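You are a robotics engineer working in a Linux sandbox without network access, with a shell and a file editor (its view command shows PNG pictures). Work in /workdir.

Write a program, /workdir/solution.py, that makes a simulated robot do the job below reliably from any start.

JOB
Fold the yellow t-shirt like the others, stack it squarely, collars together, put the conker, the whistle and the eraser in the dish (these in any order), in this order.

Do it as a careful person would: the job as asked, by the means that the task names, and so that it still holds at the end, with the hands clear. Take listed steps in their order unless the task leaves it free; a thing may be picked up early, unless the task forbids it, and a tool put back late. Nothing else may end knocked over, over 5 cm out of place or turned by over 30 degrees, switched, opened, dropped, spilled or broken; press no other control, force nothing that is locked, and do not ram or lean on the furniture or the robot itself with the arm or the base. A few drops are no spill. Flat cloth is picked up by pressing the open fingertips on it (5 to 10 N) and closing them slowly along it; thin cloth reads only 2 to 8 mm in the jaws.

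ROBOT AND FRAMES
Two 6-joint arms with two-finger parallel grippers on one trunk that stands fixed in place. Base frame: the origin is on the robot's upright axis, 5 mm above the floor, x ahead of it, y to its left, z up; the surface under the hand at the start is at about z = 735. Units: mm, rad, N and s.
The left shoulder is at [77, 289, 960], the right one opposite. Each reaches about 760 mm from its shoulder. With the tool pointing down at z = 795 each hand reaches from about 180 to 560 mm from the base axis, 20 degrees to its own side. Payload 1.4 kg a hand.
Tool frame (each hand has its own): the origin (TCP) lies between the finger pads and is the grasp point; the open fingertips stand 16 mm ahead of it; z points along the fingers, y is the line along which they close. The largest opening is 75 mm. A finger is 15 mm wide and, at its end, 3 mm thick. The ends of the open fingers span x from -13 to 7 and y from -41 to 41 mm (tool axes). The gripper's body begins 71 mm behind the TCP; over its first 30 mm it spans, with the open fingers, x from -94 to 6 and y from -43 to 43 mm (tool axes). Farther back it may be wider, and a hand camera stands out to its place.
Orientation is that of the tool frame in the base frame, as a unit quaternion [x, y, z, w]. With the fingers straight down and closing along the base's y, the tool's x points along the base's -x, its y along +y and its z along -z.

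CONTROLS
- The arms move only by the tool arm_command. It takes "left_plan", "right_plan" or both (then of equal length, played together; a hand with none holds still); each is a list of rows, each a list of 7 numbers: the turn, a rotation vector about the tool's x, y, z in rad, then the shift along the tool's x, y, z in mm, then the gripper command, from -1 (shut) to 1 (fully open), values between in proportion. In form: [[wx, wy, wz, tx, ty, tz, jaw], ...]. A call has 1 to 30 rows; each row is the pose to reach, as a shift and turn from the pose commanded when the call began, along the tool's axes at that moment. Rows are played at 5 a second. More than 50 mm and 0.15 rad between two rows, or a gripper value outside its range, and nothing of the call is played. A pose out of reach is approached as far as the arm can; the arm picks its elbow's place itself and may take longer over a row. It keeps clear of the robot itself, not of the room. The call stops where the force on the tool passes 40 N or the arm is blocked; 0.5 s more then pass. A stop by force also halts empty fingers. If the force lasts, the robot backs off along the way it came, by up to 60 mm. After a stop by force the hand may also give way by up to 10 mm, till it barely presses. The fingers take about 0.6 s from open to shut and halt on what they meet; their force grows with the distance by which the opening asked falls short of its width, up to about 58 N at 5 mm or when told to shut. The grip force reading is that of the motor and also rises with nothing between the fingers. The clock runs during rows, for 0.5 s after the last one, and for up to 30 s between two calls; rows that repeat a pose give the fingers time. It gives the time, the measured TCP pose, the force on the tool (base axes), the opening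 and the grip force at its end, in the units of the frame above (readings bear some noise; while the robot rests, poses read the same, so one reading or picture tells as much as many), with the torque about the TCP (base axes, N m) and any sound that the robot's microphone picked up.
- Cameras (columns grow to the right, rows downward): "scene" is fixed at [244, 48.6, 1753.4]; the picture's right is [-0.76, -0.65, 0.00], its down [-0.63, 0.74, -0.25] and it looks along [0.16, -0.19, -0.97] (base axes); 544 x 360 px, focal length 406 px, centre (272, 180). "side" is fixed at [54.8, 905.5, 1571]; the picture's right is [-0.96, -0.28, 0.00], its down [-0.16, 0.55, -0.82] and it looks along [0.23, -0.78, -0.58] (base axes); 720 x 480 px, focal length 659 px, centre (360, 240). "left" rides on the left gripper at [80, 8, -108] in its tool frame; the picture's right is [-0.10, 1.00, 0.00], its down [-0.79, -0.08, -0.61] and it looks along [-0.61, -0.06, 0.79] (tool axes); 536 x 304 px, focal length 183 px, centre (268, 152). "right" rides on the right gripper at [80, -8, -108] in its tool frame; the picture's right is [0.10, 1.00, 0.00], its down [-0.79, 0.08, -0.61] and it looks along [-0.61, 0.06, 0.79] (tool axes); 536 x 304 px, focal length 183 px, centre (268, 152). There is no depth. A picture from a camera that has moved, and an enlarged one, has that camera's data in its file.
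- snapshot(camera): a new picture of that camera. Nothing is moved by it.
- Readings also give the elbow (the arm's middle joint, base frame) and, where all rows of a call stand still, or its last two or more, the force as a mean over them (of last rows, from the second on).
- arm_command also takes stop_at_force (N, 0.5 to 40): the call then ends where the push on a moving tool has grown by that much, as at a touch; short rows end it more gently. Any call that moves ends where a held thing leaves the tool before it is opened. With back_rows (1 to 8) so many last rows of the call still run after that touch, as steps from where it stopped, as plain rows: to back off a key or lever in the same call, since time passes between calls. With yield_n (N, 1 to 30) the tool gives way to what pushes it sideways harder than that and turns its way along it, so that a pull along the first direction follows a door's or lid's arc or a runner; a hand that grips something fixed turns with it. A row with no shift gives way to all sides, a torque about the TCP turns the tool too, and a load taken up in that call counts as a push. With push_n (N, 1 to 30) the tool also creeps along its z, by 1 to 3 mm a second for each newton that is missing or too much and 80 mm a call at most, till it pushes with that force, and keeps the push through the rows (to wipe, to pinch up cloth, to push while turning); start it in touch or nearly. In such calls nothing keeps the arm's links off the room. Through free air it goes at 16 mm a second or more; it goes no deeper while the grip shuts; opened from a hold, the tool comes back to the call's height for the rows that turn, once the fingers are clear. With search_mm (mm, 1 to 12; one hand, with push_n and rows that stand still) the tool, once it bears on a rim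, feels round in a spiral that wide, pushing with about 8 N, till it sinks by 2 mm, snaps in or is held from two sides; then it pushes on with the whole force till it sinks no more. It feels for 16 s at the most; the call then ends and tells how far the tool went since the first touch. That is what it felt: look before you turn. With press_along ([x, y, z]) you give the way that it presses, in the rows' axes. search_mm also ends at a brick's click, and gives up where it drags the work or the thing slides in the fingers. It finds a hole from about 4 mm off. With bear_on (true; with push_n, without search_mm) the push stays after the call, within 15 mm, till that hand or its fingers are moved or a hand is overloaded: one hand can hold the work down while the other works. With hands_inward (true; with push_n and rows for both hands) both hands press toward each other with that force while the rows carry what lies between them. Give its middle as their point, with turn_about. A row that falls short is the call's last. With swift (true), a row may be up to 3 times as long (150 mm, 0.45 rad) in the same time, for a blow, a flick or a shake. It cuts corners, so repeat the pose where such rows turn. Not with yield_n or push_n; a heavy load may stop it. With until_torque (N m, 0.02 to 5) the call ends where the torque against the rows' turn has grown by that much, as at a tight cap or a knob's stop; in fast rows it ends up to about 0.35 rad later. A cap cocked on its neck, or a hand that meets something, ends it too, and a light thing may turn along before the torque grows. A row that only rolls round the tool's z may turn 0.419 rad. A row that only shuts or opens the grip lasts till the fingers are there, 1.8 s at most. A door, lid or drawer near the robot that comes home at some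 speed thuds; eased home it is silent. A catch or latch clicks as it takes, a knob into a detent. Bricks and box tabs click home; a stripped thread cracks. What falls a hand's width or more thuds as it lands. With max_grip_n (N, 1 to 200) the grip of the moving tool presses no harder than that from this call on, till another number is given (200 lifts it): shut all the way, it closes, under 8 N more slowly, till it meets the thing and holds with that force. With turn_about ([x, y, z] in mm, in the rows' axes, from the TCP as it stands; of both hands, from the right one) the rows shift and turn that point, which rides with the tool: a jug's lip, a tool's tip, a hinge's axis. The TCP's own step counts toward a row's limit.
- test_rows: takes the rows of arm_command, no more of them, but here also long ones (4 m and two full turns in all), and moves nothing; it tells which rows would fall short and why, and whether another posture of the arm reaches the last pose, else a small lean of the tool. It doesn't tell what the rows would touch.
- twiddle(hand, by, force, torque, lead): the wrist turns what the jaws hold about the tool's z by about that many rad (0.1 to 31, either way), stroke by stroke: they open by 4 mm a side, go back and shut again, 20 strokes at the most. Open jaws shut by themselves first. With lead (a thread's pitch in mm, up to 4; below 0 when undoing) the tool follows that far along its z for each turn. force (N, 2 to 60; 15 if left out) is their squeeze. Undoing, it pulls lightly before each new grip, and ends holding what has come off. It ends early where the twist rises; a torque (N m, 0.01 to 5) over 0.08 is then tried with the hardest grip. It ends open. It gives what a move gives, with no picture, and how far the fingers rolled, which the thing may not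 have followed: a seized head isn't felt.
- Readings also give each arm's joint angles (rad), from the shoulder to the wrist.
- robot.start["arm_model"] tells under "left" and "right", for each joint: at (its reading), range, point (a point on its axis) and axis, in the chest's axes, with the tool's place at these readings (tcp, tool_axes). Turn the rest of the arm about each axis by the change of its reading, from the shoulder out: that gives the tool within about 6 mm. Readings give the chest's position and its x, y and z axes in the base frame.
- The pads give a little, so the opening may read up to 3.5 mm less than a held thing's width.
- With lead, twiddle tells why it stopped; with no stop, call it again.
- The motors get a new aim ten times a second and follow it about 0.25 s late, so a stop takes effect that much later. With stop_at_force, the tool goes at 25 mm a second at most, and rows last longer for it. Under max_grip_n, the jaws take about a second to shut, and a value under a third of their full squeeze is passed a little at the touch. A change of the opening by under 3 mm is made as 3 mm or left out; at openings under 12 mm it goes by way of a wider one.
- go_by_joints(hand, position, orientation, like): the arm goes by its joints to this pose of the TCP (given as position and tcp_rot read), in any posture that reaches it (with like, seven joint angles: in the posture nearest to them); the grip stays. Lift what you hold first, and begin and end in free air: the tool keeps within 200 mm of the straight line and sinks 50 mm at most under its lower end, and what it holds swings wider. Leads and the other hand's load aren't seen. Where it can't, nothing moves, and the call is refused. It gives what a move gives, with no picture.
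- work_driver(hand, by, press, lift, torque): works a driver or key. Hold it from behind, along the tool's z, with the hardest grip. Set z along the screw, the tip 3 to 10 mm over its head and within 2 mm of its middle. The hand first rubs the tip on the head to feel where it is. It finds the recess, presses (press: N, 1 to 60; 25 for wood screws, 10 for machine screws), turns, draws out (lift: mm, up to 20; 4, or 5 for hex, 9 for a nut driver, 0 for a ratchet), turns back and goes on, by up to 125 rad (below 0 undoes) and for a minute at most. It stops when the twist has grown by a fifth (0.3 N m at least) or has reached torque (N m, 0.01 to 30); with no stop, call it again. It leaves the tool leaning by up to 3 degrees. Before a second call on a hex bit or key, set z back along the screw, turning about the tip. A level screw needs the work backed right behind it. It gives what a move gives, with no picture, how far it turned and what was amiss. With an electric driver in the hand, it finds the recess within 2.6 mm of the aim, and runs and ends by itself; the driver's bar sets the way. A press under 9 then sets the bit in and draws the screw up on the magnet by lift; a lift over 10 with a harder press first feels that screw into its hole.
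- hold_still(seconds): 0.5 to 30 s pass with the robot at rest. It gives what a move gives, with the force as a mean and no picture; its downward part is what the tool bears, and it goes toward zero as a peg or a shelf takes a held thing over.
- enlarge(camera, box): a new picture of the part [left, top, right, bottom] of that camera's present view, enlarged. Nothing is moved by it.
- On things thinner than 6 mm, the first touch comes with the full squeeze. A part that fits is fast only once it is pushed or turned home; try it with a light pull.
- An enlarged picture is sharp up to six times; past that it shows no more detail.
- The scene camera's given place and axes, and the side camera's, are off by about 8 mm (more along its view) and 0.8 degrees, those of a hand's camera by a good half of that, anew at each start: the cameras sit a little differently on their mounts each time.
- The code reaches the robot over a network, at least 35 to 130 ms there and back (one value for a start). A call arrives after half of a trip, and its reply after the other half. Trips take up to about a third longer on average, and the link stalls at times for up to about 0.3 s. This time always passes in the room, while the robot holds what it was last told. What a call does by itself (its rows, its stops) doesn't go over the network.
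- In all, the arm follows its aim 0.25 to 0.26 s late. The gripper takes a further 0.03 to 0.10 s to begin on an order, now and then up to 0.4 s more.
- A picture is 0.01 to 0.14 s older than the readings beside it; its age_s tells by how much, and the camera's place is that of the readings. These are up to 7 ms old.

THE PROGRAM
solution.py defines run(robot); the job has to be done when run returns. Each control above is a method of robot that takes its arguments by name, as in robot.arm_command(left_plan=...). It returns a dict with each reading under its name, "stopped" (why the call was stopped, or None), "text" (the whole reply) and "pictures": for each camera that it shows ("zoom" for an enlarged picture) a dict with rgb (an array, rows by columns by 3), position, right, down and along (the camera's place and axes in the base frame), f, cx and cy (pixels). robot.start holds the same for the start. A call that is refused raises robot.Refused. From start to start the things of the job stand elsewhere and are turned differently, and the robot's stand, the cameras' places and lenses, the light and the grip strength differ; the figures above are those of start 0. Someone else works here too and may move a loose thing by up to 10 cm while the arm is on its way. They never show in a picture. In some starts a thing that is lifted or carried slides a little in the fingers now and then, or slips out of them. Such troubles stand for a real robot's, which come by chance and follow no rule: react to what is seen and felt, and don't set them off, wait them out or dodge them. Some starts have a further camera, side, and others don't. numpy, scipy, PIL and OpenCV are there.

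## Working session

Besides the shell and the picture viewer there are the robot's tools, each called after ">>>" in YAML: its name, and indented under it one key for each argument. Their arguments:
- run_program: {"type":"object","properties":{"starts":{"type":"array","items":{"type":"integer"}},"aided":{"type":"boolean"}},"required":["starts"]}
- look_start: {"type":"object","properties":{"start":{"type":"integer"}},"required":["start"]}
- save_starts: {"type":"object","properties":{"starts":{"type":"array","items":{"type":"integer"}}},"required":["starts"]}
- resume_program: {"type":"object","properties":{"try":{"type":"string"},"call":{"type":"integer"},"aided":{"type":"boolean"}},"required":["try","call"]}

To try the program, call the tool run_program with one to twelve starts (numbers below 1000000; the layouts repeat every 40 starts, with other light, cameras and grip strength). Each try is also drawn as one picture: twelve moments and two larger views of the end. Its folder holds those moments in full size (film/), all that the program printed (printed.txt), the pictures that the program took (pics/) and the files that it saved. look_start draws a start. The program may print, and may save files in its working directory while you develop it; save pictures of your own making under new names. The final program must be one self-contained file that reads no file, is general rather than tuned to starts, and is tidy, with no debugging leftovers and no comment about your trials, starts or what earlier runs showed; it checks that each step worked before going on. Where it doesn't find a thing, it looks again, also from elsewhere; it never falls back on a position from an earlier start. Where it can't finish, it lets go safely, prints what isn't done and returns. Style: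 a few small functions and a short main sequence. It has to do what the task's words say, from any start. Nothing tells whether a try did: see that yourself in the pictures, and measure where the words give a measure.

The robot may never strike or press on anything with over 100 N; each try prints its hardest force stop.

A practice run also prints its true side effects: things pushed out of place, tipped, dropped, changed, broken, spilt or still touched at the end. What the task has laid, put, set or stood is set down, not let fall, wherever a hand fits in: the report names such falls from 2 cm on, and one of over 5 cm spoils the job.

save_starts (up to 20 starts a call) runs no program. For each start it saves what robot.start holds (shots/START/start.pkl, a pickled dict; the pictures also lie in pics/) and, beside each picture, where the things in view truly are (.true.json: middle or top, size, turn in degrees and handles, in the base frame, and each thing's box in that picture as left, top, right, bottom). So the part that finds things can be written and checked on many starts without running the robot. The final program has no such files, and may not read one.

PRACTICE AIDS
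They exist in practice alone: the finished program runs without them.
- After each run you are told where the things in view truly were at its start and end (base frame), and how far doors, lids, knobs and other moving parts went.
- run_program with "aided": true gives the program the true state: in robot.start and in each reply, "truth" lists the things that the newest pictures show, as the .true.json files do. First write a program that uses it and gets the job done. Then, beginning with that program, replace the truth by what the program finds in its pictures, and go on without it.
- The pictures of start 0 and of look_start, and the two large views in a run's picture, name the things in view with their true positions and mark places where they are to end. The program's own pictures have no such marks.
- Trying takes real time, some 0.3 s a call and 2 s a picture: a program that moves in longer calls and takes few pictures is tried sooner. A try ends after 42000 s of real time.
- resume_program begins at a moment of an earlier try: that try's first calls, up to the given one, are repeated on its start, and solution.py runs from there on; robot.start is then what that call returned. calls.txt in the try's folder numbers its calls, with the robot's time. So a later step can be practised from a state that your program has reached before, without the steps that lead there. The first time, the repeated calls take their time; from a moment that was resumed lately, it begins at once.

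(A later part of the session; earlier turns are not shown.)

```bash
cd /workdir && cat dev/p1.py dev/p2.py
```

```text
"""Fold the yellow t-shirt, stack it on the pile, then put the three small things in the dish.

Units are mm, N and s; headings and tilts are in degrees. A hand's place is that of its fingertips.
"""
from collections import namedtuple
from contextlib import suppress
from itertools import product

import cv2
import numpy as np
from scipy.spatial import cKDTree
from scipy.spatial.transform import Rotation


class Trouble(Exception):
    """A step could not be done."""


class Slipped(Trouble):
    """A move ended as something slid out of the fingers."""


# ---------------------------------------------------------------- arms

HANDS = ("left", "right")
SIDE = {"left": 1, "right": -1}
MOUNT = {hand: np.array([60.0, 300.0 * side, 960.0]) for hand, side in SIDE.items()}
UP = np.array([0.0, 0.0, 1.0])
TIP = np.array([4.0, 0.0, 16.0])  # the fingertips, from the TCP in the tool's axes
BOOM = np.array([76.0, 0.0, -124.0])  # the hand's camera, from the fingertips
OPEN = 75.0
JOINT_MIN = np.array([-2.5, -1.5, 0.42, -1.5, 0.08, -2.02])
JOINT_MAX = np.array([2.5, 2.0, 3.0, 1.5, 3.06, 2.02])
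JOINT_LAG = np.radians([0.22, 0.9, 0.58, 0.62, 0.48, 0.4])  # friction makes a joint trail by this
JOINT_STIFFNESS = np.array([80e3, 80e3, 80e3, 10e3, 10e3, 10e3])  # N mm / rad

Pose = namedtuple("Pose", "tip axes jaw press", defaults=(None, 0.0))


def unit(vector):
    return vector / np.linalg.norm(vector)


def turn(vector):
    return Rotation.from_rotvec(vector).as_matrix()


def turn_of(matrix):
    return Rotation.from_matrix(matrix).as_rotvec()


def level(heading):
    return np.array([np.cos(np.radians(heading)), np.sin(np.radians(heading)), 0.0])


def heading_of(vector):
    return np.degrees(np.arctan2(vector[1], vector[0]))


def tool_axes(heading, tilt=0.0):
    """Fingers down, leaning by tilt toward heading, and closing across it."""
    return turn(UP * np.radians(heading)) @ turn([0, -np.radians(tilt), 0]) @ np.diag([-1.0, 1.0, -1.0])


def forward(hand, joints):
    """The fingertips, the tool's axes and the Jacobian at these six joint angles."""
    side = SIDE[hand]
    links = [(0, 0, 0), (20, 0, 0), (0, 0, 264), (245, 0, 60), (74, 0, 0), (0, 0, 0)]
    hinges = np.array([(0, 0, -side), (0, 1, 0), (0, 1, 0), (0, 1, 0), (0, 0, side), (-side, 0, 0)])
    place, frame, places, pins = MOUNT[hand], np.eye(3), [], []
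    for link, hinge, angle in zip(links, hinges, joints - np.pi / 2 * np.array([0, 0, 1, 0, 1, 0])):
        place = place + frame @ link
        places.append(place)
        pins.append(frame @ hinge)
        frame = frame @ turn(hinge * angle)
    axes = frame @ [[0, 0, 1], [0, 1, 0], [-1, 0, 0]]
    tip = place + axes @ (TIP + [44, 0, 166.3])
    return tip, axes, np.vstack([np.cross(pins, tip - np.array(places)).T, np.transpose(pins)])


def inverse(hand, tip, axes):
    """The joint angles for a pose; one out of reach gives angles outside the joints' ranges."""
    wrist = tip - axes @ (TIP + [44, 0, 166.3]) - MOUNT[hand]
    out, fingers = unit(wrist * [1, 1, 0]), axes[:, 2]
    swivel = np.arcsin(np.clip(fingers @ np.cross(UP, out), -1, 1))
    pitch = (np.arctan2(fingers @ out, fingers[2]) + 1) % (2 * np.pi) - 1
    ahead, above = wrist @ out - 20 - 74 * np.sin(pitch), wrist[2] - 74 * np.cos(pitch)
    upper, fore = 264.0, 252.2
    bend = np.arccos(np.clip((ahead**2 + above**2 - upper**2 - fore**2) / (2 * upper * fore), -1, 1))
    shoulder = np.arctan2(ahead, above) - np.arctan2(fore * np.sin(bend), upper + fore * np.cos(bend))
    elbow = bend + np.arctan2(60, 245)
    unrolled = np.cos(pitch) * out - np.sin(pitch) * UP
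    roll = np.arctan2(np.cross(unrolled, axes[:, 0]) @ fingers, unrolled @ axes[:, 0])
    side = SIDE[hand]
    return np.array([-side * np.arctan2(out[1], out[0]), shoulder, elbow, pitch - shoulder - elbow,
                     np.pi / 2 + side * swivel, -side * roll])


class Arm:
    """One arm: where it is sent, and how far its joints and its camera are off their readings."""

    def __init__(self, hand, readings):
        self.hand = hand
        self.offsets = np.zeros(6)
        self.lag = np.zeros(6)
        self.jaw = readings[hand + "_finger_gap"]
        self.read(readings)
        self.halt()

    def halt(self):
        self.command, self.joints, self.press = (self.tcp, self.tcp_axes), self.measured, 0.0

    def read(self, readings):
        self.measured = np.delete(readings[self.hand + "_joint angles"], 2)
        self.tcp = np.array(readings[self.hand + "_position"], float)
        self.tcp_axes = Rotation.from_quat(readings[self.hand + "_tcp_rot"]).as_matrix()
        self.gap = readings[self.hand + "_finger_gap"]
        self.force = readings[self.hand + "_ft_force"]

    @property
    def goal(self):
        return Pose(*forward(self.hand, self.joints + self.offsets)[:2], self.jaw, self.press)

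    @property
    def tip(self):
        return forward(self.hand, self.measured + self.offsets)[0]

    def bearing(self, point):
        return heading_of(point - MOUNT[self.hand])

    def stretch(self, point):
        return np.linalg.norm((point - MOUNT[self.hand])[:2])

    def solve(self, tip, axes):
        return inverse(self.hand, tip, axes) - self.offsets

    def reaches(self, tip, axes, spare=0.05):
        joints = self.solve(tip, axes)
        return bool(np.all(joints > JOINT_MIN + spare) and np.all(joints < JOINT_MAX - spare))

    def leaned(self, tip, axes, jaw=None, by=0):
        """The pose with the tool leaned outward by an angle, or as near to that as the reach allows."""
        for angle in sorted(range(-60, 102, 2), key=lambda angle: abs(angle - by)):
            leaning = turn(level(self.bearing(tip) - 90) * np.radians(angle)) @ axes
            if self.reaches(tip, leaning, 0.08):
                return Pose(tip, leaning, jaw)
        raise Trouble(f"the {self.hand} hand cannot reach {np.round(tip)}")

    def above(self, pose, height):
        return self.leaned(pose.tip + height * UP, pose.axes, pose.jaw)

    def straight(self, start, end, count):
        """Steps (six joints, jaw, press) along a straight line."""
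        twist, steps = turn_of(end.axes @ start.axes.T), []
        for part in np.arange(1, count + 1) / count:
            tip, jaw, press = (start[k] + part * (end[k] - start[k]) for k in (0, 2, 3))
            axes = turn(part * twist) @ start.axes
            if not self.reaches(tip, axes, 0.0):
                axes = self.leaned(tip, axes).axes
            steps.append(np.r_[self.solve(tip, axes), jaw, press])
        return steps

    def commands(self, steps):
        """For each step the TCP pose to command, which makes up for friction and adds the press."""
        joints, lag, commands = self.joints, self.lag, []
        for step in steps:
            lag = np.clip(lag + np.clip((step[:6] - joints) / 0.006, -1, 1), -1, 1)
            joints = step[:6]
            give = -forward(self.hand, joints)[2][2] * step[7] / JOINT_STIFFNESS
            aim = np.clip(joints + lag * JOINT_LAG + give, JOINT_MIN, JOINT_MAX)
            tip, axes, _ = forward(self.hand, aim)
            commands.append((tip - axes @ TIP, axes, lag, step))
        return commands

    def rows(self, commands):
        origin, frame = self.command
        return [np.r_[turn_of(frame.T @ axes), frame.T @ (tcp - origin),
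                      np.clip(2 * step[6] / OPEN - 1, -1, 1)].tolist() for tcp, axes, _, step in commands]

    def sent(self, command):
        *self.command, self.lag, step = command
        self.joints, self.jaw, self.press = step[:6], step[6], step[7]


class Body:
    """Both arms, moved together."""

    def __init__(self, robot):
        self.robot = robot
        self.arms = {hand: Arm(hand, robot.start) for hand in HANDS}
        self.left, self.right = self.arms.values()

    def read(self, readings):
        for arm in self.arms.values():
            arm.read(readings)

    def glide(self, speed=120.0, **paths):
        """Move each named hand straight through its poses (one, or a list), in step with the other."""
        paths = {hand: path if isinstance(path, list) else [path] for hand, path in paths.items()}
        last = {hand: self.arms[hand].goal for hand in paths}
        steps = {hand: [] for hand in paths}
        for poses in zip(*paths.values()):
            ends = {hand: pose if pose.jaw is not None else pose._replace(jaw=last[hand].jaw)
                    for hand, pose in zip(paths, poses)}
            seconds = max(max(np.linalg.norm(end.tip - last[hand].tip) / speed, abs(end.press - last[hand].press) / 12,
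                              np.linalg.norm(turn_of(end.axes @ last[hand].axes.T)) / 0.6)
                          for hand, end in ends.items())
            for hand, end in ends.items():
                steps[hand] += self.arms[hand].straight(last[hand], end, int(5 * seconds) + 1)
            last = ends
        self.play(steps)

    def swing(self, **poses):
        """Move each named hand to a pose by its joints, through free air."""
        spans = {}
        for hand, pose in poses.items():
            arm = self.arms[hand]
            if np.linalg.norm(arm.tip - arm.goal.tip) > 25:
                self.regain(arm)
            jaw = arm.jaw if pose.jaw is None else pose.jaw
            spans[hand] = np.r_[arm.joints, arm.jaw, 0], np.r_[arm.solve(pose.tip, pose.axes), jaw, 0]
        count = max(int(np.abs(end - start)[:6].max() / 0.1) + 1 for start, end in spans.values())
        self.play({hand: np.linspace(*span, count + 1)[1:] for hand, span in spans.items()})

    def play(self, steps):
        """Play joint steps, halving any that is too long for one row."""
        arms = [self.arms[hand] for hand in steps]
        steps = [[np.r_[arm.joints, arm.jaw, arm.press], *steps[arm.hand]] for arm in arms]
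        for _ in range(8):
            commands = [arm.commands(own[1:]) for arm, own in zip(arms, steps)]
            too_long = {k for arm, own in zip(arms, commands) for k, (a, b) in enumerate(zip([arm.command] + own, own))
                        if np.linalg.norm(b[0] - a[0]) > 48 or np.linalg.norm(turn_of(b[1] @ a[1].T)) > 0.14}
            if not too_long:
                break
            for k in sorted(too_long, reverse=True):
                for own in steps:
                    own.insert(k + 1, (own[k] + own[k + 1]) / 2)
        for first in range(0, len(commands[0]), 30):
            self.send(arms, [own[first:first + 30] for own in commands])

    def send(self, arms, commands):
        reply = self.robot.arm_command(**{arm.hand + "_plan": arm.rows(own) for arm, own in zip(arms, commands)})
        self.read(reply)
        for arm, own in zip(arms, commands):
            arm.sent(own[-1])
        short = next((reply[key] for key in reply if "out of reach" in key), None)
        if reply["stopped"] or short:
            for arm in arms:
                arm.halt()
                if not reply["stopped"]:
                    self.regain(arm)
            why = reply["stopped"] or short
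            raise (Slipped if "left the tool" in why else Trouble)(f"a move ended early: {why}")

    def regain(self, arm):
        """Give an arm whose commanded pose is in doubt a known one again: the pose that it is in."""
        arm.halt()
        with suppress(self.robot.Refused):
            self.read(self.robot.go_by_joints(hand=arm.hand, position=arm.tcp.tolist(),
                                              orientation=Rotation.from_matrix(arm.tcp_axes).as_quat().tolist(),
                                              like=np.insert(arm.measured, 2, 0).tolist()))


# ---------------------------------------------------------------- pictures

class Frame(namedtuple("Frame", "origin heading")):
    """A level frame: along its heading, to the left of it, and up."""

    def at(self, along, left, up=0.0):
        return self.world([along, left, up])

    def world(self, points):
        return self.origin + points @ turn(UP * np.radians(self.heading)).T

    def local(self, points):
        return (points - self.origin) @ turn(UP * np.radians(self.heading))


Blob = namedtuple("Blob", "frame length width points core")

# Tests on log(red / green), log(blue / green) and log(green), each taken against the table top's.
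COLOURS = {
    "table": lambda r, b, v: (abs(r) < 0.055) & (abs(b) < 0.06),
    "yellow": lambda r, b, v: (abs(r - 0.21) < 0.13) & (b < -0.33),
    "print": lambda r, b, v: (r > 0.5) & (b < -0.12),
    "green": lambda r, b, v: (r < -0.03) & (r > -0.3) & (b < -0.15),
    "dish": lambda r, b, v: (r < -0.2) & (abs(b + 0.03) < 0.09),
    "warm": lambda r, b, v: (r > 0.27) & (b > -0.3),
}


def grown(mask, by):
    return cv2.dilate(mask.astype(np.uint8), np.ones((2 * by + 1, 2 * by + 1), np.uint8)) > 0


def shrunk(mask, by):
    return ~grown(~mask, by)


def thinned(points, step):
    return np.unique(np.round(points / step), axis=0) * step


def log_colour(rgb):
    red, green, blue = np.log(cv2.GaussianBlur(np.float32(rgb), (0, 0), 0.8) + 2).transpose(2, 0, 1)
    return np.dstack([red - green, blue - green, green])


def table_colour(rgb):
    """The table top's colour in this camera, told from the greys by its distance to the shirt's yellow."""
    colour = log_colour(rgb).reshape(-1, 3)
    r, b, _ = colour.T
    yellow = (b < -0.29) & (abs(r - 0.1) < 0.12)
    expected = np.median(r[yellow]) - 0.2 if yellow.sum() > 300 else -0.1
    table = (abs(r - expected) < 0.06) & (abs(b - 0.05) < 0.1)
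    return np.median(colour[table], axis=0) if table.sum() > 300 else np.array([-0.1, 0.05, 4.9])


class Picture(namedtuple("Picture", "camera joints rgb colour position axes focal centre")):
    """A picture and its camera; the columns of axes are the picture's right, down and depth."""

    def mask(self, name):
        return COLOURS[name](*self.colour.transpose(2, 0, 1))

    def moved(self, error):
        return self._replace(position=self.position + self.axes @ error[:3], axes=self.axes @ turn(error[3:]))

    def project(self, points):
        seen = (points - self.position) @ self.axes
        return self.centre + self.focal * seen[..., :2] / np.maximum(seen[..., 2:], 1e-3)

    def cast(self, pixels, height):
        """The points at this height that show at the pixels."""
        rays = np.c_[(pixels - self.centre) / self.focal, np.ones(len(pixels))] @ self.axes.T
        return self.position + rays * (height - self.position[2]) / np.minimum(rays[:, 2:], -1e-3)

    def sample(self, image, points):
        """The image's values at a grid of points; zero where they are out of view."""
        pixels = np.float32(np.clip(self.project(points) - 0.5, -9, 9999))
        return cv2.remap(np.float32(image), pixels, None, cv2.INTER_LINEAR)

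    def blobs(self, name, height):
        """The patches of a colour, as they would lie at this height, the largest first."""
        patches = cv2.findContours(np.uint8(shrunk(grown(self.mask(name), 1), 1)), cv2.RETR_EXTERNAL, cv2.CHAIN_APPROX_NONE)[0]
        for patch in sorted(patches, key=cv2.contourArea, reverse=True)[:40]:
            inside = cv2.drawContours(np.zeros(self.rgb.shape[:2], np.uint8), [patch], 0, 1, -1)
            points = self.cast(np.argwhere(inside)[:, ::-1] + 0.5, height)
            depth = cv2.distanceTransform(inside, cv2.DIST_L2, 5)[inside > 0]
            middle, (length, width), angle = cv2.minAreaRect(np.float32(points[:, :2]))
            heading = (angle + 90 * (length < width) + 90) % 180 - 90
            yield Blob(Frame(np.r_[middle, height], heading), max(length, width), min(length, width),
                       points, np.average(points, axis=0, weights=depth**4))

    def border(self, inner, outer):
        """Pixels, to a fraction, where the colour is halfway between two neighbouring regions."""
        image = cv2.GaussianBlur(np.float32(self.rgb), (0, 0), 0.7)
        masks = [shrunk(self.mask(name), 1) for name in (inner, outer)]
        one, other = (cv2.GaussianBlur(image * mask[..., None], (0, 0), 2)
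                      / (cv2.GaussianBlur(np.float32(mask), (0, 0), 2)[..., None] + 1e-9) for mask in masks)
        side = ((image - (one + other) / 2) * (one - other)).sum(-1)
        near = (grown(masks[0], 5) & grown(masks[1], 5))[:-1, :-1]
        here, found = side[:-1, :-1], []
        for beside, step in ((side[:-1, 1:], (1, 0)), (side[1:, :-1], (0, 1))):
            crossing = near & (here * beside < 0)
            part = here[crossing] / (here - beside)[crossing]
            found.append(np.argwhere(crossing)[:, ::-1] + 0.5 + np.outer(part, step))
        return np.vstack(found)


class Eyes:
    """Takes pictures, and corrects their cameras' places by what has been learnt of their errors."""

    def __init__(self, body):
        self.body = body
        self.errors = {camera: np.zeros(6) for camera in ("scene", *HANDS)}
        self.table = {}

    def take(self, camera, box=None):
        robot, arm = self.body.robot, self.body.arms.get(camera)
        data = (robot.enlarge(camera=camera, box=box)["pictures"]["zoom"] if box
                else robot.snapshot(camera=camera)["pictures"][camera])
        if camera not in self.table:
            self.table[camera] = table_colour(data["rgb"])
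        axes = Rotation.from_matrix(np.transpose([data["right"], data["down"], data["along"]])).as_matrix()
        return Picture(camera, arm and arm.measured, data["rgb"], log_colour(data["rgb"]) - self.table[camera],
                       np.array(data["position"], float), axes, data["f"], np.array([data["cx"], data["cy"]]))

    def corrected(self, picture):
        if picture.camera in HANDS:
            read_tip, read_axes, _ = forward(picture.camera, picture.joints)
            tip, axes, _ = forward(picture.camera, picture.joints + self.body.arms[picture.camera].offsets)
            twist = axes @ read_axes.T
            picture = picture._replace(position=tip + twist @ (picture.position - read_tip), axes=twist @ picture.axes)
        return picture.moved(self.errors[picture.camera])

    def look(self, camera, box=None):
        return self.corrected(self.take(camera, box))

    def close_up(self, point, reach):
        """An enlarged picture from the scene camera of what lies within reach of a point."""
        wide = self.look("scene")
        pixels = np.clip(wide.project(point + reach * np.array([level(a) for a in range(0, 360, 20)])), 0, wide.rgb.shape[1::-1])
        return self.look("scene", np.int32([*pixels.min(axis=0), *pixels.max(axis=0)]).tolist())


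class Chart:
    """A level grid round a frame's origin, on which pictures are laid out as seen from above."""

    def __init__(self, frame, reach_along, reach_left, step):
        self.frame, self.step, self.corner = frame, step, -np.array([reach_along, reach_left])
        along, left = np.meshgrid(np.arange(-reach_along, reach_along, step), np.arange(-reach_left, reach_left, step))
        self.points = frame.world(np.dstack([along, left, np.zeros_like(along)]))

    def share(self, picture, name):
        return picture.sample(picture.mask(name), self.points)

    def places(self, cells):
        """The base-frame points of cells given as (column, row)."""
        flat = self.corner + np.reshape(cells, (-1, 2)) * self.step
        return self.frame.world(np.c_[flat, np.zeros(len(flat))])


# ---------------------------------------------------------------- the spread shirt as a gauge

def mirrored(half):
    return np.vstack([half, np.array(half)[::-1] * [1, -1]])


def dotted(outline, height):
    corners = np.c_[outline, np.full(len(outline), height)]
    return np.vstack([np.linspace(a, b, int(np.linalg.norm(b - a)) + 1, endpoint=False)
                      for a, b in zip(corners, np.roll(corners, -1, axis=0))])


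# The shirt's pattern from the middle of its hem: toward the collar, and to the left.
SHIRT = mirrored([(0, 166.5), (264, 167), (247.5, 204), (337, 260), (347, 254), (400, 163), (409, 143),
                  (440, 65), (453, 54), (443, 45), (438, 30), (436, 10)])
APPLE = mirrored([(289 + 44.7 * np.sin(a), 18 + 27 * np.cos(a)) for a in np.radians(range(-130, 131, 10))])
SHIRT_LINES = {("yellow", "table"): dotted(SHIRT, 2.5), ("print", "yellow"): dotted(APPLE, 3.5)}
FINGER_ENDS = np.array([[1.5, -38.8, 0], [1.5, 38.8, 0]])  # of the open hand, from the fingertips' middle
TABLE_HEIGHT = 740.0  # roughly


def spot_shirt(pictures):
    """Roughly where the spread shirt lies, or None."""
    chart = Chart(Frame(np.array([550.0, 200.0, TABLE_HEIGHT]), 0.0), 600, 750, 5.0)
    evidence = np.clip(sum(chart.share(p, "yellow") - chart.share(p, "table") for p in pictures), -1, 1)
    matches = []
    for heading in range(-40, 41, 2):
        hem = Frame(-225 * level(heading), heading)
        inside = cv2.fillPoly(np.zeros((140, 140), np.float32), [np.int32(hem.world(dotted(SHIRT, 0))[:, :2] / 5 + 70.5)], 1)
        _, score, _, cell = cv2.minMaxLoc(cv2.matchTemplate(evidence, 2 * inside - grown(inside, 6), cv2.TM_CCORR))
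        matches.append((score / inside.sum(), heading, chart.places(np.add(cell, 70))[0] + hem.origin))
    score, heading, origin = max(matches, key=lambda match: match[0])
    return Frame(origin, heading) if score > 0.35 else None


def linearised(function, values):
    result = function(values)
    return result, np.array([function(values + nudge) - result for nudge in 1e-4 * np.eye(len(values))]) / 1e-4


def register(picture, shirt):
    """Where the camera must be for the shirt's lines to fall on those seen: (position, axes, covariance)."""
    lines = [(picture.border(*colours), shirt.world(dots)) for colours, dots in SHIRT_LINES.items()]
    error, prior = np.zeros(6), np.diag(np.repeat([30.0, 0.1], 3) ** -2)
    for scale in (20, 20, 12, 8, 5, 3, 2, 1, 1, 1):
        camera, normal, gradient = picture.moved(error), prior.copy(), prior @ error
        for seen, dots in lines:
            pixels = camera.project(dots)
            distance, nearest = cKDTree(pixels).query(seen)
            seen, nearest = seen[distance < 4 * scale + 4], nearest[distance < 4 * scale + 4]
            across = (pixels[nearest] - pixels[nearest - 1])[:, ::-1] * [1, -1]
            across /= np.linalg.norm(across, axis=1, keepdims=True) + 1e-9
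            miss, slopes = linearised(lambda e: ((picture.moved(e).project(dots[nearest]) - seen) * across).sum(1), error)
            weighted = slopes * 0.1 / (scale**2 + miss**2)
            normal += weighted @ slopes.T
            gradient += weighted @ miss
        error -= np.linalg.solve(normal, gradient)
    camera = picture.moved(error)
    return shirt.local(camera.position), turn(-UP * np.radians(shirt.heading)) @ camera.axes, np.linalg.inv(normal)


def finger_ends(picture):
    tip, axes, _ = forward(picture.camera, picture.joints)
    return tip + FINGER_ENDS @ axes.T


def see_finger_ends(pictures):
    """The pixels of the open fingers' ends: the tops of what is dark in all of one hand's pictures."""
    light, found = np.max([picture.rgb[..., 1] for picture in pictures], axis=0), []
    for column, row in np.int32(pictures[0].project(finger_ends(pictures[0]))):
        patch = cv2.resize(light[row - 22:row + 28, column - 22:column + 22], None, fx=4, fy=4)
        dark = np.uint8(patch < 0.6 * np.percentile(patch, 3) + 0.4 * np.median(patch))
        _, labels, sizes, _ = cv2.connectedComponentsWithStats(dark)
        rows, columns = np.nonzero(labels == 1 + np.argmax(sizes[1:, 4]))
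        found.append([column - 22 + (columns[rows < rows.min() + 6].mean() + 0.5) / 4, row - 22 + rows.min() / 4])
    return np.array(found)


def adjust(eyes, shirt, views):
    """Fit the shirt's place, the joints' offsets and the cameras' errors to the registered views."""
    arms = eyes.body.arms
    play = np.diag(np.repeat([1.5, 0.004], 3) ** 2)
    whiteners = [np.linalg.inv(np.linalg.cholesky(spread + play * (p.camera in HANDS))) for p, _, _, spread in views]
    own = [[view[0] for view in views if view[0].camera == hand] for hand in HANDS]
    fingers = [(pictures[-1], see_finger_ends(pictures)) for pictures in own if len(pictures) > 3]
    usual = {hand: forward(hand, inverse(hand, MOUNT[hand] + [320, 0, -100], tool_axes(0)))[2] for hand in HANDS}

    def adopt(values):
        eyes.errors = dict(zip(("scene", *HANDS), values[4:22].reshape(3, 6)))
        arms["left"].offsets, arms["right"].offsets = values[22:].reshape(2, 6)
        return Frame(values[:3], np.degrees(values[3]))

    def misfit(values):
        place = adopt(values)
        parts = [[(place.origin[2] - TABLE_HEIGHT) / 12]]
        parts += [error / np.repeat([8, 0.014], 3) * (1 + (camera in HANDS)) for camera, error in eyes.errors.items()]
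        parts += [usual[hand] @ arm.offsets / np.repeat([5, 0.05], 3) for hand, arm in arms.items()]
        parts += [(p.moved(eyes.errors[p.camera]).project(finger_ends(p)) - seen).ravel() for p, seen in fingers]
        for (picture, position, axes, _), whitener in zip(views, whiteners):
            camera = eyes.corrected(picture)
            parts.append(whitener @ np.r_[(place.world(position) - camera.position) @ camera.axes,
                                          turn_of(camera.axes.T @ turn(UP * values[3]) @ axes)])
        return np.concatenate(parts)

    guess = np.concatenate([shirt.origin, [np.radians(shirt.heading)], *eyes.errors.values(),
                            *(arm.offsets for arm in arms.values())])
    for tolerance in (30, 5, 3, 3):
        miss, slopes = linearised(misfit, guess)
        weighted = slopes / (1 + (miss / tolerance) ** 2)
        guess = guess - np.linalg.solve(weighted @ slopes.T, weighted @ miss)
    return adopt(guess)


def fit_outline(points, outlines, frame):
    """Shift and turn the frame till its dotted outlines lie on the points."""
    dots, along = np.vstack(outlines), np.vstack([line - np.roll(line, 1, axis=0) for line in outlines])
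    tree, normals = cKDTree(dots[:, :2]), np.cross(along, UP) / np.linalg.norm(along, axis=1, keepdims=True)
    for scale in (30, 30, 20, 12, 8, 5, 3, 3):
        local = frame.local(points)
        nearest = tree.query(local[:, :2])[1]
        miss = ((local - dots[nearest]) * normals[nearest]).sum(1)
        slopes = np.c_[normals[nearest, :2], np.cross(local, normals[nearest])[:, 2]].T
        weighted = slopes / (1 + (miss / scale) ** 2) ** 2
        ahead, left, angle = np.linalg.solve(weighted @ slopes.T + np.diag([1, 1, 1e4]), weighted @ miss)
        frame = Frame(frame.at(ahead, left), frame.heading + np.degrees(angle))
    return frame
```

```bash
cd /workdir && cat dev/p5.py dev/p6.py
```

```text
# ---------------------------------------------------------------- cloth

class K:
    ymax = 160; F = 7; gH = 44; aH = 32; bH = -62; rh = 85; TR = 38
    gS = 50; aS = 395; bS = -85; lh = -10; TL = 34; FS = 7
    zt = 335; zr = 170; taper = 10; eff = -64; sp = 110; zend = 10; tight = 4
    least2 = 3; rows = 7; g2 = 75; F2 = 9; inset = 22; rh2 = 60; lh2 = -70; tl2 = 26; tr2 = 28; fold = 220; hang = 208; slack = 0; lean = 75; back = 20; run = 193


HALF_WIDTH = 84.0


def shot(tag, frame=None):
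    pass


def tilt_of(axes):
    return np.degrees(np.arccos(-axes[2, 2]))


def cloth_grip(scene, arm, tip, heading, tilt, jaw):
    """The pose for pinching cloth that is nearest to this heading and tilt, in reach and clear of all else."""
    obstacles, options = scene.obstacles(), []
    for askew, own_tilt in product(range(-50, 51, 5), range(0, 45, 2)):
        pose = Pose(tip, tool_axes(heading + askew, own_tilt), jaw)
        if arm.reaches(tip, pose.axes, 0.08):
            options.append((2 * min(clearance(pose, obstacles), 8) - abs(askew) / 3 - abs(own_tilt - tilt) / 2
                            - max(own_tilt - 38, 0), pose))
    if not options:
        raise Trouble(f"the {arm.hand} hand cannot reach the cloth at {np.round(tip)}")
    return max(options, key=lambda option: option[0])[1]


def pinch(body, force, least, sweeps={}, **poses):
    """Press the open fingertips on the cloth and close them, again if the jaws then read under least."""
    arms = body.arms
    for attempt in range(3):
        body.glide(200, **{hand: arms[hand].above(pose, 12 if attempt else 40) for hand, pose in poses.items()})
        closing = {hand: [arms[hand].above(pose, 3), *(Pose(pose.tip + sweeps.get(hand, 0) * (1 - jaw / pose.jaw), pose.axes, jaw, force) for jaw in (*np.linspace(pose.jaw, 0, K.rows), 0))]
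                   for hand, pose in poses.items()}
        try:
            body.glide(80, **closing)
        except Slipped:
            body.glide(80, **{hand: path[-1:] * 4 for hand, path in closing.items()})
        gaps = {hand: (arms[hand].gap, arms[hand].tip - pose.tip) for hand, pose in poses.items()}
        body.glide(**{hand: arms[hand].above(arms[hand].goal, 3) for hand in poses})
        for hand, pose in poses.items():
            print("PINCH", hand, attempt, gaps[hand][0], arms[hand].gap, round(heading_of(-pose.axes[:, 0])), round(tilt_of(pose.axes)), gaps[hand][1].round())
            shot(f"pinch{hand}")
        poses = {hand: pose for hand, pose in poses.items() if arms[hand].gap < (least if attempt < 2 else 0.8)}
        if not poses:
            return
        body.glide(**{hand: [pose._replace(jaw=jaw, press=force / 2) for jaw in np.linspace(0, pose.jaw, 4)] for hand, pose in poses.items()})
        poses, force = {hand: pose._replace(jaw=min(pose.jaw + 10, OPEN)) for hand, pose in poses.items()}, force + 1
    raise Trouble("the fingers got no hold of the cloth")


def slide(body, start, shift):
    """Press the left hand's open fingertips on the cloth and slide it over the table."""
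    arm = body.left
    axes = tool_axes(arm.bearing(start))
    first, last = arm.leaned(start, axes, OPEN), arm.leaned(start + shift, axes, OPEN)
    get_ready(body, ["left"])
    body.glide(200, left=arm.above(first, 40))
    body.glide(80, left=[arm.above(first, 3), first._replace(press=5), last._replace(press=5), last, arm.above(last, 60)])


def refind_shirt(picture, shirt, near, reach):
    """The shirt's frame as its lines within reach of a point give it."""
    border = picture.cast(picture.border("yellow", "table"), shirt.origin[2] + 2.5)
    return fit_outline(thinned(border[np.linalg.norm(border - near, axis=1) < reach], 1), [SHIRT_LINES["yellow", "table"]], shirt)


class Floor(Chart):
    """How far each place on the table is from its edge, and from all on it but the shirt and the small things."""

    def __init__(self, scene, shirt):
        super().__init__(Frame(np.array([500.0, 50.0, scene.height]), 0.0), 400, 550, 2.0)
        picture = scene.eyes.look("scene")
        free = np.uint8(self.share(picture, "table") > 0.5)
        cv2.fillPoly(free, [self.cells(shirt.world(dotted(SHIRT, 0)))], 1)
        for thing in scene.things:
            cv2.circle(free, self.cells(thing.frame.origin).tolist(), 15, 1, -1)
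        self.room = self.step * cv2.distanceTransform(np.uint8(shrunk(grown(free, 4), 4)), cv2.DIST_L2, 5)

    def cells(self, points):
        return np.int32(np.clip((self.frame.local(points)[..., :2] - self.corner) / self.step, 0, np.array(self.points.shape[1::-1]) - 1))

    def room_at(self, points):
        column, row = self.cells(points).T
        return self.room[row, column]


def in_the_way(strip, point):
    along, left, _ = strip.local(point)
    return along > -50 and left > -HALF_WIDTH - 55


def plan_strip(scene, floor):
    """Where to lay the shirt with its sides folded in: on free table, and in easy reach of both hands."""
    body, options = scene.body, []
    footprint = np.array(list(product(range(30, 481, 15), range(-120, 101, 20), [0])))
    for x, y, heading in product(range(240, 401, 10), range(60, 361, 10), range(-8, 17, 4)):
        strip = Frame(np.array([x, y, scene.height]), heading)
        hem, middle, shoulder = (strip.at(along, -HALF_WIDTH) for along in (K.aH, 215, K.aS))
        shortfalls = [body.left.stretch(shoulder) - 640, 1.5 * (body.right.stretch(middle) - 585), 3 * (280 - hem[0]),
                      PILE.width / 2 + 130 - scene.pile.local(middle)[1], hem[1] - 120]
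        cost = (np.sum(np.maximum(shortfalls, 0) ** 2) / 40 + 4 * np.sum(floor.room_at(strip.world(footprint)) == 0)
                + 25 * sum(in_the_way(strip, thing.core) for thing in scene.things) + abs(heading) / 2)
        options.append((cost, strip))
    return min(options, key=lambda option: option[0])[1]


def clear_the_way(scene, floor, strip, in_the_way=in_the_way):
    """Set aside the small things that lie where the shirt is to be folded."""
    grid = np.array(list(product(range(290, 500, 20), range(-400, 160, 20), [scene.height])))
    spots = [(point, min(room, 45) / 3 - np.linalg.norm(point - scene.dish.origin) / 100)
             for point, room in zip(grid, floor.room_at(grid)) if room > 30 and not in_the_way(strip, point + [0, 15, 0])]
    for _ in range(6):
        blocking = [thing for thing in scene.loose() if in_the_way(strip, thing.core)]
        if not blocking or not spots:
            return
        others = [thing.core for thing in scene.things if thing is not blocking[0]]
        try:
            move_thing(scene, blocking[0], HANDS, [(point, merit + min([70, *(np.linalg.norm(point - other) for other in others)]) / 4)
                                                   for point, merit in spots])
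        except Trouble as trouble:
            print("Trying again, as", trouble)
            let_go(scene.body)
        scene.survey()


def take_fold_line(scene, shirt):
    """Pinch the line of the right side's fold: the right hand at the hem, the left at the shoulder."""
    body, eyes, left, right = scene.body, scene.eyes, scene.body.left, scene.body.right
    for _ in range(3):
        too_far = right.stretch(shirt.at(K.aH, K.bH)) - 630
        if too_far < 0:
            break
        shift = (too_far + 35) * level(-90)
        slide(body, shirt.at(150, -70, 2), shift)
        park(body)
        shirt = refind_shirt(eyes.look("scene"), shirt._replace(origin=shirt.origin + 0.8 * shift), shirt.at(200, -100), 400)
        shot("slid")
    get_ready(body, ["right"])
    hem = shirt.at(K.aH + max(268 - shirt.at(K.aH, K.bH)[0], 0), K.bH, 2)
    pose = cloth_grip(scene, right, hem, shirt.heading + K.rh, K.TR, K.gH)
    body.swing(right=right.above(pose, 150))
    pinch(body, K.F, 0.8, right=pose)
    too_far = max(left.stretch(shirt.at(K.aS, K.bS)) - 630, 0)
    shift = 1.2 * too_far * level(shirt.heading + 195)
    aside = np.clip(hem[1] + shift[1] - K.ymax, 0, 70) * level(-90)
    body.glide(80, right=[right.above(right.goal, 15), right.leaned(hem + shift + 20 * UP, pose.axes),
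                          right.leaned(hem + shift + aside + 55 * UP, pose.axes, by=64 - tilt_of(pose.axes))])
    shirt = shirt._replace(origin=shirt.origin + shift)
    get_ready(body, ["left"])
    body.glide(200, left=left.leaned(shirt.at(K.aS - 50, K.bS + 30, 130), tool_axes(shirt.heading + K.lh, 45), OPEN))
    was = shirt.at(K.aS, K.bS)
    shirt = refind_shirt(eyes.look("left"), shirt, was, 170)
    print("SHOULDER", shirt.at(K.aS, K.bS) - was, "pulled", too_far)
    pinch(body, K.FS, 0.8, left=cloth_grip(scene, left, shirt.at(K.aS, K.bS, 2), shirt.heading + K.lh, K.TL, K.gS))


def fold_sides(scene, strip):
    """Hang the shirt from the fold line, lay its far side down face first, and come back over it."""
    body, left, right = scene.body, scene.body.left, scene.body.right
    line = left.goal.tip - right.goal.tip
    span, swivel = np.linalg.norm(line) + K.tight, strip.heading - heading_of(line)
    headings = {hand: heading_of(-arm.goal.axes[:, 0]) + swivel for hand, arm in body.arms.items()}

    def path(*places):
        poses = {hand: [] for hand in HANDS}
        for across, height in places:
            rise = min(height / 320, 1) ** 0.8
            poses["left"].append(left.leaned(strip.at(K.aS, across, height), tool_axes(headings["left"] - 10 * min(height / 150, 1), 42 + 30 * rise)))
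            poses["right"].append(right.leaned(strip.at(K.aS - span, across - K.taper * min(height / K.zr, 1), height - K.taper * min(height / K.zr, 1)), tool_axes(headings["right"] + (85 - headings["right"]) * min(height / 150, 1), 38 + 50 * rise)))
        return poses

    body.glide(140, **{hand: arm.leaned(arm.goal.tip * [1, 1, 0] + (scene.height + 120) * UP, arm.goal.axes, by=by)
                       for (hand, arm), by in zip(body.arms.items(), (20, 5))})
    turning = K.eff + K.zr - K.zend
    body.glide(160, **path((turning + K.zr - K.zt - 10, K.zt)))
    shot("1top")
    body.glide(K.sp, **path((turning, K.zr), (K.eff + 60, 70), (K.eff, K.zend + np.clip(left.stretch(strip.at(K.aS, K.eff)) - 640, 0, 60) / 3)))
    print("HOLD", left.gap, right.gap)
    release(body, 22)


def release(body, jaw):
    """Open both hands a little and draw them back along the fingers, then up."""
    paths = {}
    for hand, arm in body.arms.items():
        pose = arm.goal._replace(jaw=jaw)
        back = arm.leaned(pose.tip - 35 * pose.axes[:, 2], pose.axes)
        paths[hand] = [pose, pose, back, arm.leaned(back.tip + 90 * UP - 20 * level(arm.bearing(back.tip)), back.axes)]
    body.glide(100, **paths)
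    get_ready(body, ["right"])


def see_strip(scene, strip):
    """The frame on the strip's middle line at its cross fold, and the strip's width there."""
    park(scene.body)
    blob = next(scene.eyes.close_up(strip.at(225, 0), 320).blobs("yellow", scene.height + 8))
    frame = blob.frame
    for _ in range(2):
        along, left, _ = frame.local(blob.points).T
        stations = along.max() - np.arange(70, 400, 10)
        edges = np.array([np.percentile(left[abs(along - station) < 5], [0.5, 99.5]) for station in stations])
        slope, offset = np.polyfit(stations, edges.mean(axis=1), 1)
        frame = Frame(frame.at(0, offset), frame.heading + np.degrees(slope))
    along, left, _ = frame.local(blob.points).T
    fold = np.mean([along[left * side > 0].max() for side in (1, -1)]) - K.fold
    right_edge, left_edge = np.percentile(left[abs(along - fold) < 20], [0.5, 99.5])
    print("STRIP", strip.local(frame.at(fold, 0)), round(frame.heading - strip.heading, 1), "len", round(np.ptp(along)), "widths", np.ptp(edges, axis=1)[::4].round())
    return Frame(frame.at(fold, (left_edge + right_edge) / 2, -8), frame.heading), left_edge - right_edge


def stack(scene, middle, width):
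    """Lift the strip by its middle, so that it hangs double, and lay it on the pile from the far edge on."""
    body, left, right, pile = scene.body, scene.body.left, scene.body.right, scene.pile
    half = width / 2 - K.inset
    get_ready(body)
    grips = {"left": cloth_grip(scene, left, middle.at(0, half, 3), middle.heading + K.lh2, K.tl2, K.g2),
             "right": cloth_grip(scene, right, middle.at(0, -half, 3), middle.heading + K.rh2, K.tr2, K.g2)}
    body.swing(**{hand: arm.above(grips[hand], 130) for hand, arm in body.arms.items()})
    pinch(body, K.F2, K.least2, **grips)

    def pair(frame, along, height, lean):
        swivel = turn(UP * np.radians(frame.heading - middle.heading))
        return {hand: arm.leaned(frame.at(along, SIDE[hand] * (half - K.slack), height), swivel @ grips[hand].axes,
                                 by=max(lean - tilt_of(grips[hand].axes), 0)) for hand, arm in body.arms.items()}

    def follow(speed, *pairs):
        body.glide(speed, **{hand: [poses[hand] for poses in pairs] for hand in HANDS})

    near, top = K.back - PILE.length / 2, PILE.height
    far = near + K.run
    while left.stretch(pile.at(far, half)) > 778:
        far -= 2
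    print("FAR", far - near - K.run)
    follow(140, pair(middle, 0, 120, 40), pair(middle, 0, top + K.hang + 35, 70))
    shot("6hang")
    follow(130, pair(pile, far - 5, top + K.hang + 25, K.lean))
    shot("7over")
    follow(100, pair(pile, far, top + K.hang, K.lean), pair(pile, (near + far) / 2, top + 115, K.lean), pair(pile, near, top + 18, K.lean - 20))
    print("HOLD", left.gap, right.gap)
    shot("8laid")
    release(body, 25)
    scene.pile_height += 35


class J:
    ac = 218; b = 142; g = 50; F = 7; hang = 215; drag = 12
    bS = 97; gS = 62; out = 12; FS = 8; hr = 80; tr = 20
    bM = 97; inM = 16; gM = 60; FM = 8
    zr = 190; endS = 78; endM = 76; zend = 28; tight = 0; sp = 100; roll = 65; dz = 0


def covered(half, point):
    along, left, _ = half.local(point)
    return J.ac - 50 < along < 453 + 50 and abs(left) < 290


def plan_half(scene, floor):
    """Where to lay the shirt doubled, with its collar to the right: on free table, in easy reach of both hands."""
    body, options = scene.body, []
    footprint = np.array(list(product(range(J.ac, 490, 15), range(-100, 261, 20), [0])))
    for x, y, heading in product(range(440, 621, 10), range(-60, 241, 10), range(-100, -49, 10)):
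        half = Frame(Frame(np.array([x, y, scene.height]), heading).at(-420, -J.bS), heading)
        last, first = half.at(J.ac, -J.b), half.at(445, -J.b)
        shortfalls = [2 * (body.right.stretch(half.at(420, J.bS)) - 595), body.right.stretch(last) - 620,
                      2 * (285 - last[0]), 2 * (285 - first[0]), body.left.stretch(half.at(J.ac, J.bM)) - 490]
        cost = (np.sum(np.maximum(shortfalls, 0) ** 2) / 40 + 4 * np.sum(floor.room_at(half.world(footprint)) == 0)
                + 25 * sum(covered(half, thing.core) for thing in scene.things) + abs(heading + 80) / 10 - y / 100)
        options.append((cost, half))
    return min(options, key=lambda option: option[0])[1]


def bring_near(scene, shirt):
    body = scene.body
    for _ in range(3):
        too_far = body.right.stretch(shirt.at(J.ac, -J.b)) - 635
        if too_far < 0:
            break
        shift = (1.25 * too_far + 30) * level(-125)
        slide(body, shirt.at(170, -110, 2), shift)
        park(body)
        shirt = refind_shirt(scene.eyes.look("scene"), shirt._replace(origin=shirt.origin + 0.8 * shift), shirt.at(200, -100), 400)
        shot("slid")
    return shirt


def follow(body, speed, *pairs):
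    body.glide(speed, **{hand: [poses[hand] for poses in pairs] for hand in HANDS})


def fold_across(scene, shirt, half):
    """Lift the shirt by its middle, so that it hangs double, and lay it down with the hem half underneath."""
    body = scene.body
    get_ready(body)
    grips = {hand: cloth_grip(scene, arm, shirt.at(J.ac, SIDE[hand] * J.b, 2), shirt.heading + 85, 15, J.g) for hand, arm in body.arms.items()}
    body.swing(**{hand: arm.above(grips[hand], 130) for hand, arm in body.arms.items()})
    pinch(body, J.F, 0.8, **grips)

    def pair(frame, along, height, lean):
        poses = {}
        for hand, arm in body.arms.items():
            heading = heading_of(-grips[hand].axes[:, 0]) + frame.heading - shirt.heading
            poses[hand] = arm.leaned(frame.at(along, SIDE[hand] * J.b, height), tool_axes(max(heading, 70 if hand == "right" else -40)), by=lean)
        return poses

    start, end = shirt.at(J.ac, 0), half.at(450, 0)
    between = [Frame(start + part * (end - start), shirt.heading + part * (half.heading - shirt.heading)) for part in (0.25, 0.5, 0.75, 1)]
    last = pair(half, 450 - J.hang + 10 - J.drag, 10, 38)
    last["right"] = body.right.above(last["right"], max(tilt_of(last["right"].axes) - 40, 0) * 2.2)
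    follow(body, 160, pair(shirt, J.ac, 110, 50), pair(shirt, J.ac, J.hang + 45, 65), *(pair(frame, 0, J.hang + 45, 65) for frame in between))
    shot("2hang")
    follow(body, 110, pair(half, 450, J.hang, 65), pair(half, 450 - J.hang + 80, 80, 55), last)
    print("HOLD", body.left.gap, body.right.gap)
    release(body, 25)


def doubled_outline():
    hem = 2 * J.ac - 8
    return dotted(mirrored([(J.ac, 167), *SHIRT[1:5], (398, 166), (hem, 166), (hem, 143 - (hem - 409) * 2.5), *SHIRT[7:12]]), 5)


def see_half(picture, half):
    height = half.origin[2] + 6
    rim, apple = (thinned(picture.cast(picture.border(*colours), height), 1) for colours in SHIRT_LINES)
    rim, apple = rim[np.abs(half.local(rim)[:, 1]) < 180], apple[np.linalg.norm(apple - half.at(289, 0), axis=1) < 110]
    half = half._replace(origin=half.origin + (apple.mean(axis=0) - half.at(289, 0)) * [1, 1, 0])
    half = fit_outline(np.vstack([rim, apple, apple]), [doubled_outline(), dotted(APPLE, 5)], half)
    along, left, _ = half.local(rim).T
    line = along[(abs(left - J.bS) < 8) & (along > 150) & (along < 500)]
    return half, line.min(), line.max()


def fold_onto_pile(scene, half):
    body, left, right, pile = scene.body, scene.body.left, scene.body.right, scene.pile
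    park(body)
    planned = half
    half, fold, edge = see_half(scene.eyes.close_up(half.at(335, 0), 260), half)
    print("HALF", planned.local(half.at(335, 0))[:2].round(), round(half.heading - planned.heading), round(fold), round(edge))
    shot("3half", half)
    get_ready(body)
    shoulder = edge + J.out - J.gS
    grips = {"right": cloth_grip(scene, right, half.at(shoulder + J.gS / 2, J.bS, 1), half.heading + 90, 30, J.gS),
             "left": cloth_grip(scene, left, half.at(fold + J.inM, J.bM, 3), half.heading, 25, J.gM)}
    body.swing(**{hand: arm.above(grips[hand], 130) for hand, arm in body.arms.items()})
    pinch(body, J.FS, 2.5, sweeps={"right": -0.4 * J.gS * level(half.heading)}, **grips)
    span = np.linalg.norm(left.goal.tip - right.goal.tip) + J.tight
    near = J.inM - (453 - fold) / 2

    def pair(frame, height, roll, lean, skew=0):
        tip = frame.at(0, 0, height)
        roll = min(roll, np.interp(left.stretch(tip), [630, 735], [70, 0]))
        return {"left": left.leaned(tip, turn(level(frame.heading) * np.radians(-roll)) @ tool_axes(frame.heading, 25 * (1 - roll / 70))),
                "right": right.leaned(frame.at(span, skew, height + J.dz), tool_axes(frame.heading + J.hr, J.tr), by=lean)}

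    def over(across, height):
        return pair(Frame(pile.at(near, across), pile.heading), PILE.height + height, J.roll, np.interp(height, [60, 340], [0, 50]), J.endS - J.endM)

    turning, top = J.endM + J.zend - J.zr, 345
    start, end = Frame(left.goal.tip * [1, 1, 0] + scene.height * UP, heading_of(right.goal.tip - left.goal.tip)), pile.at(near, turning + top - J.zr)
    between = [pair(Frame(start.origin + part * (end - start.origin), start.heading + part * (pile.heading - start.heading)), PILE.height + top + 10, J.roll * part, 50)
               for part in (0, 0.25, 0.5, 0.75)]
    follow(body, 150, pair(start, 110, 0, 20), *between, over(turning + top - J.zr, top))
    shot("6hang")
    follow(body, J.sp, over(turning, J.zr))
    shot("7over")
    follow(body, J.sp, over(J.endM - 60, J.zend + 60), over(J.endM, J.zend))
    print("HOLD", left.gap, right.gap)
    shot("8laid")
    release(body, 25)
    scene.pile_height += 35
```

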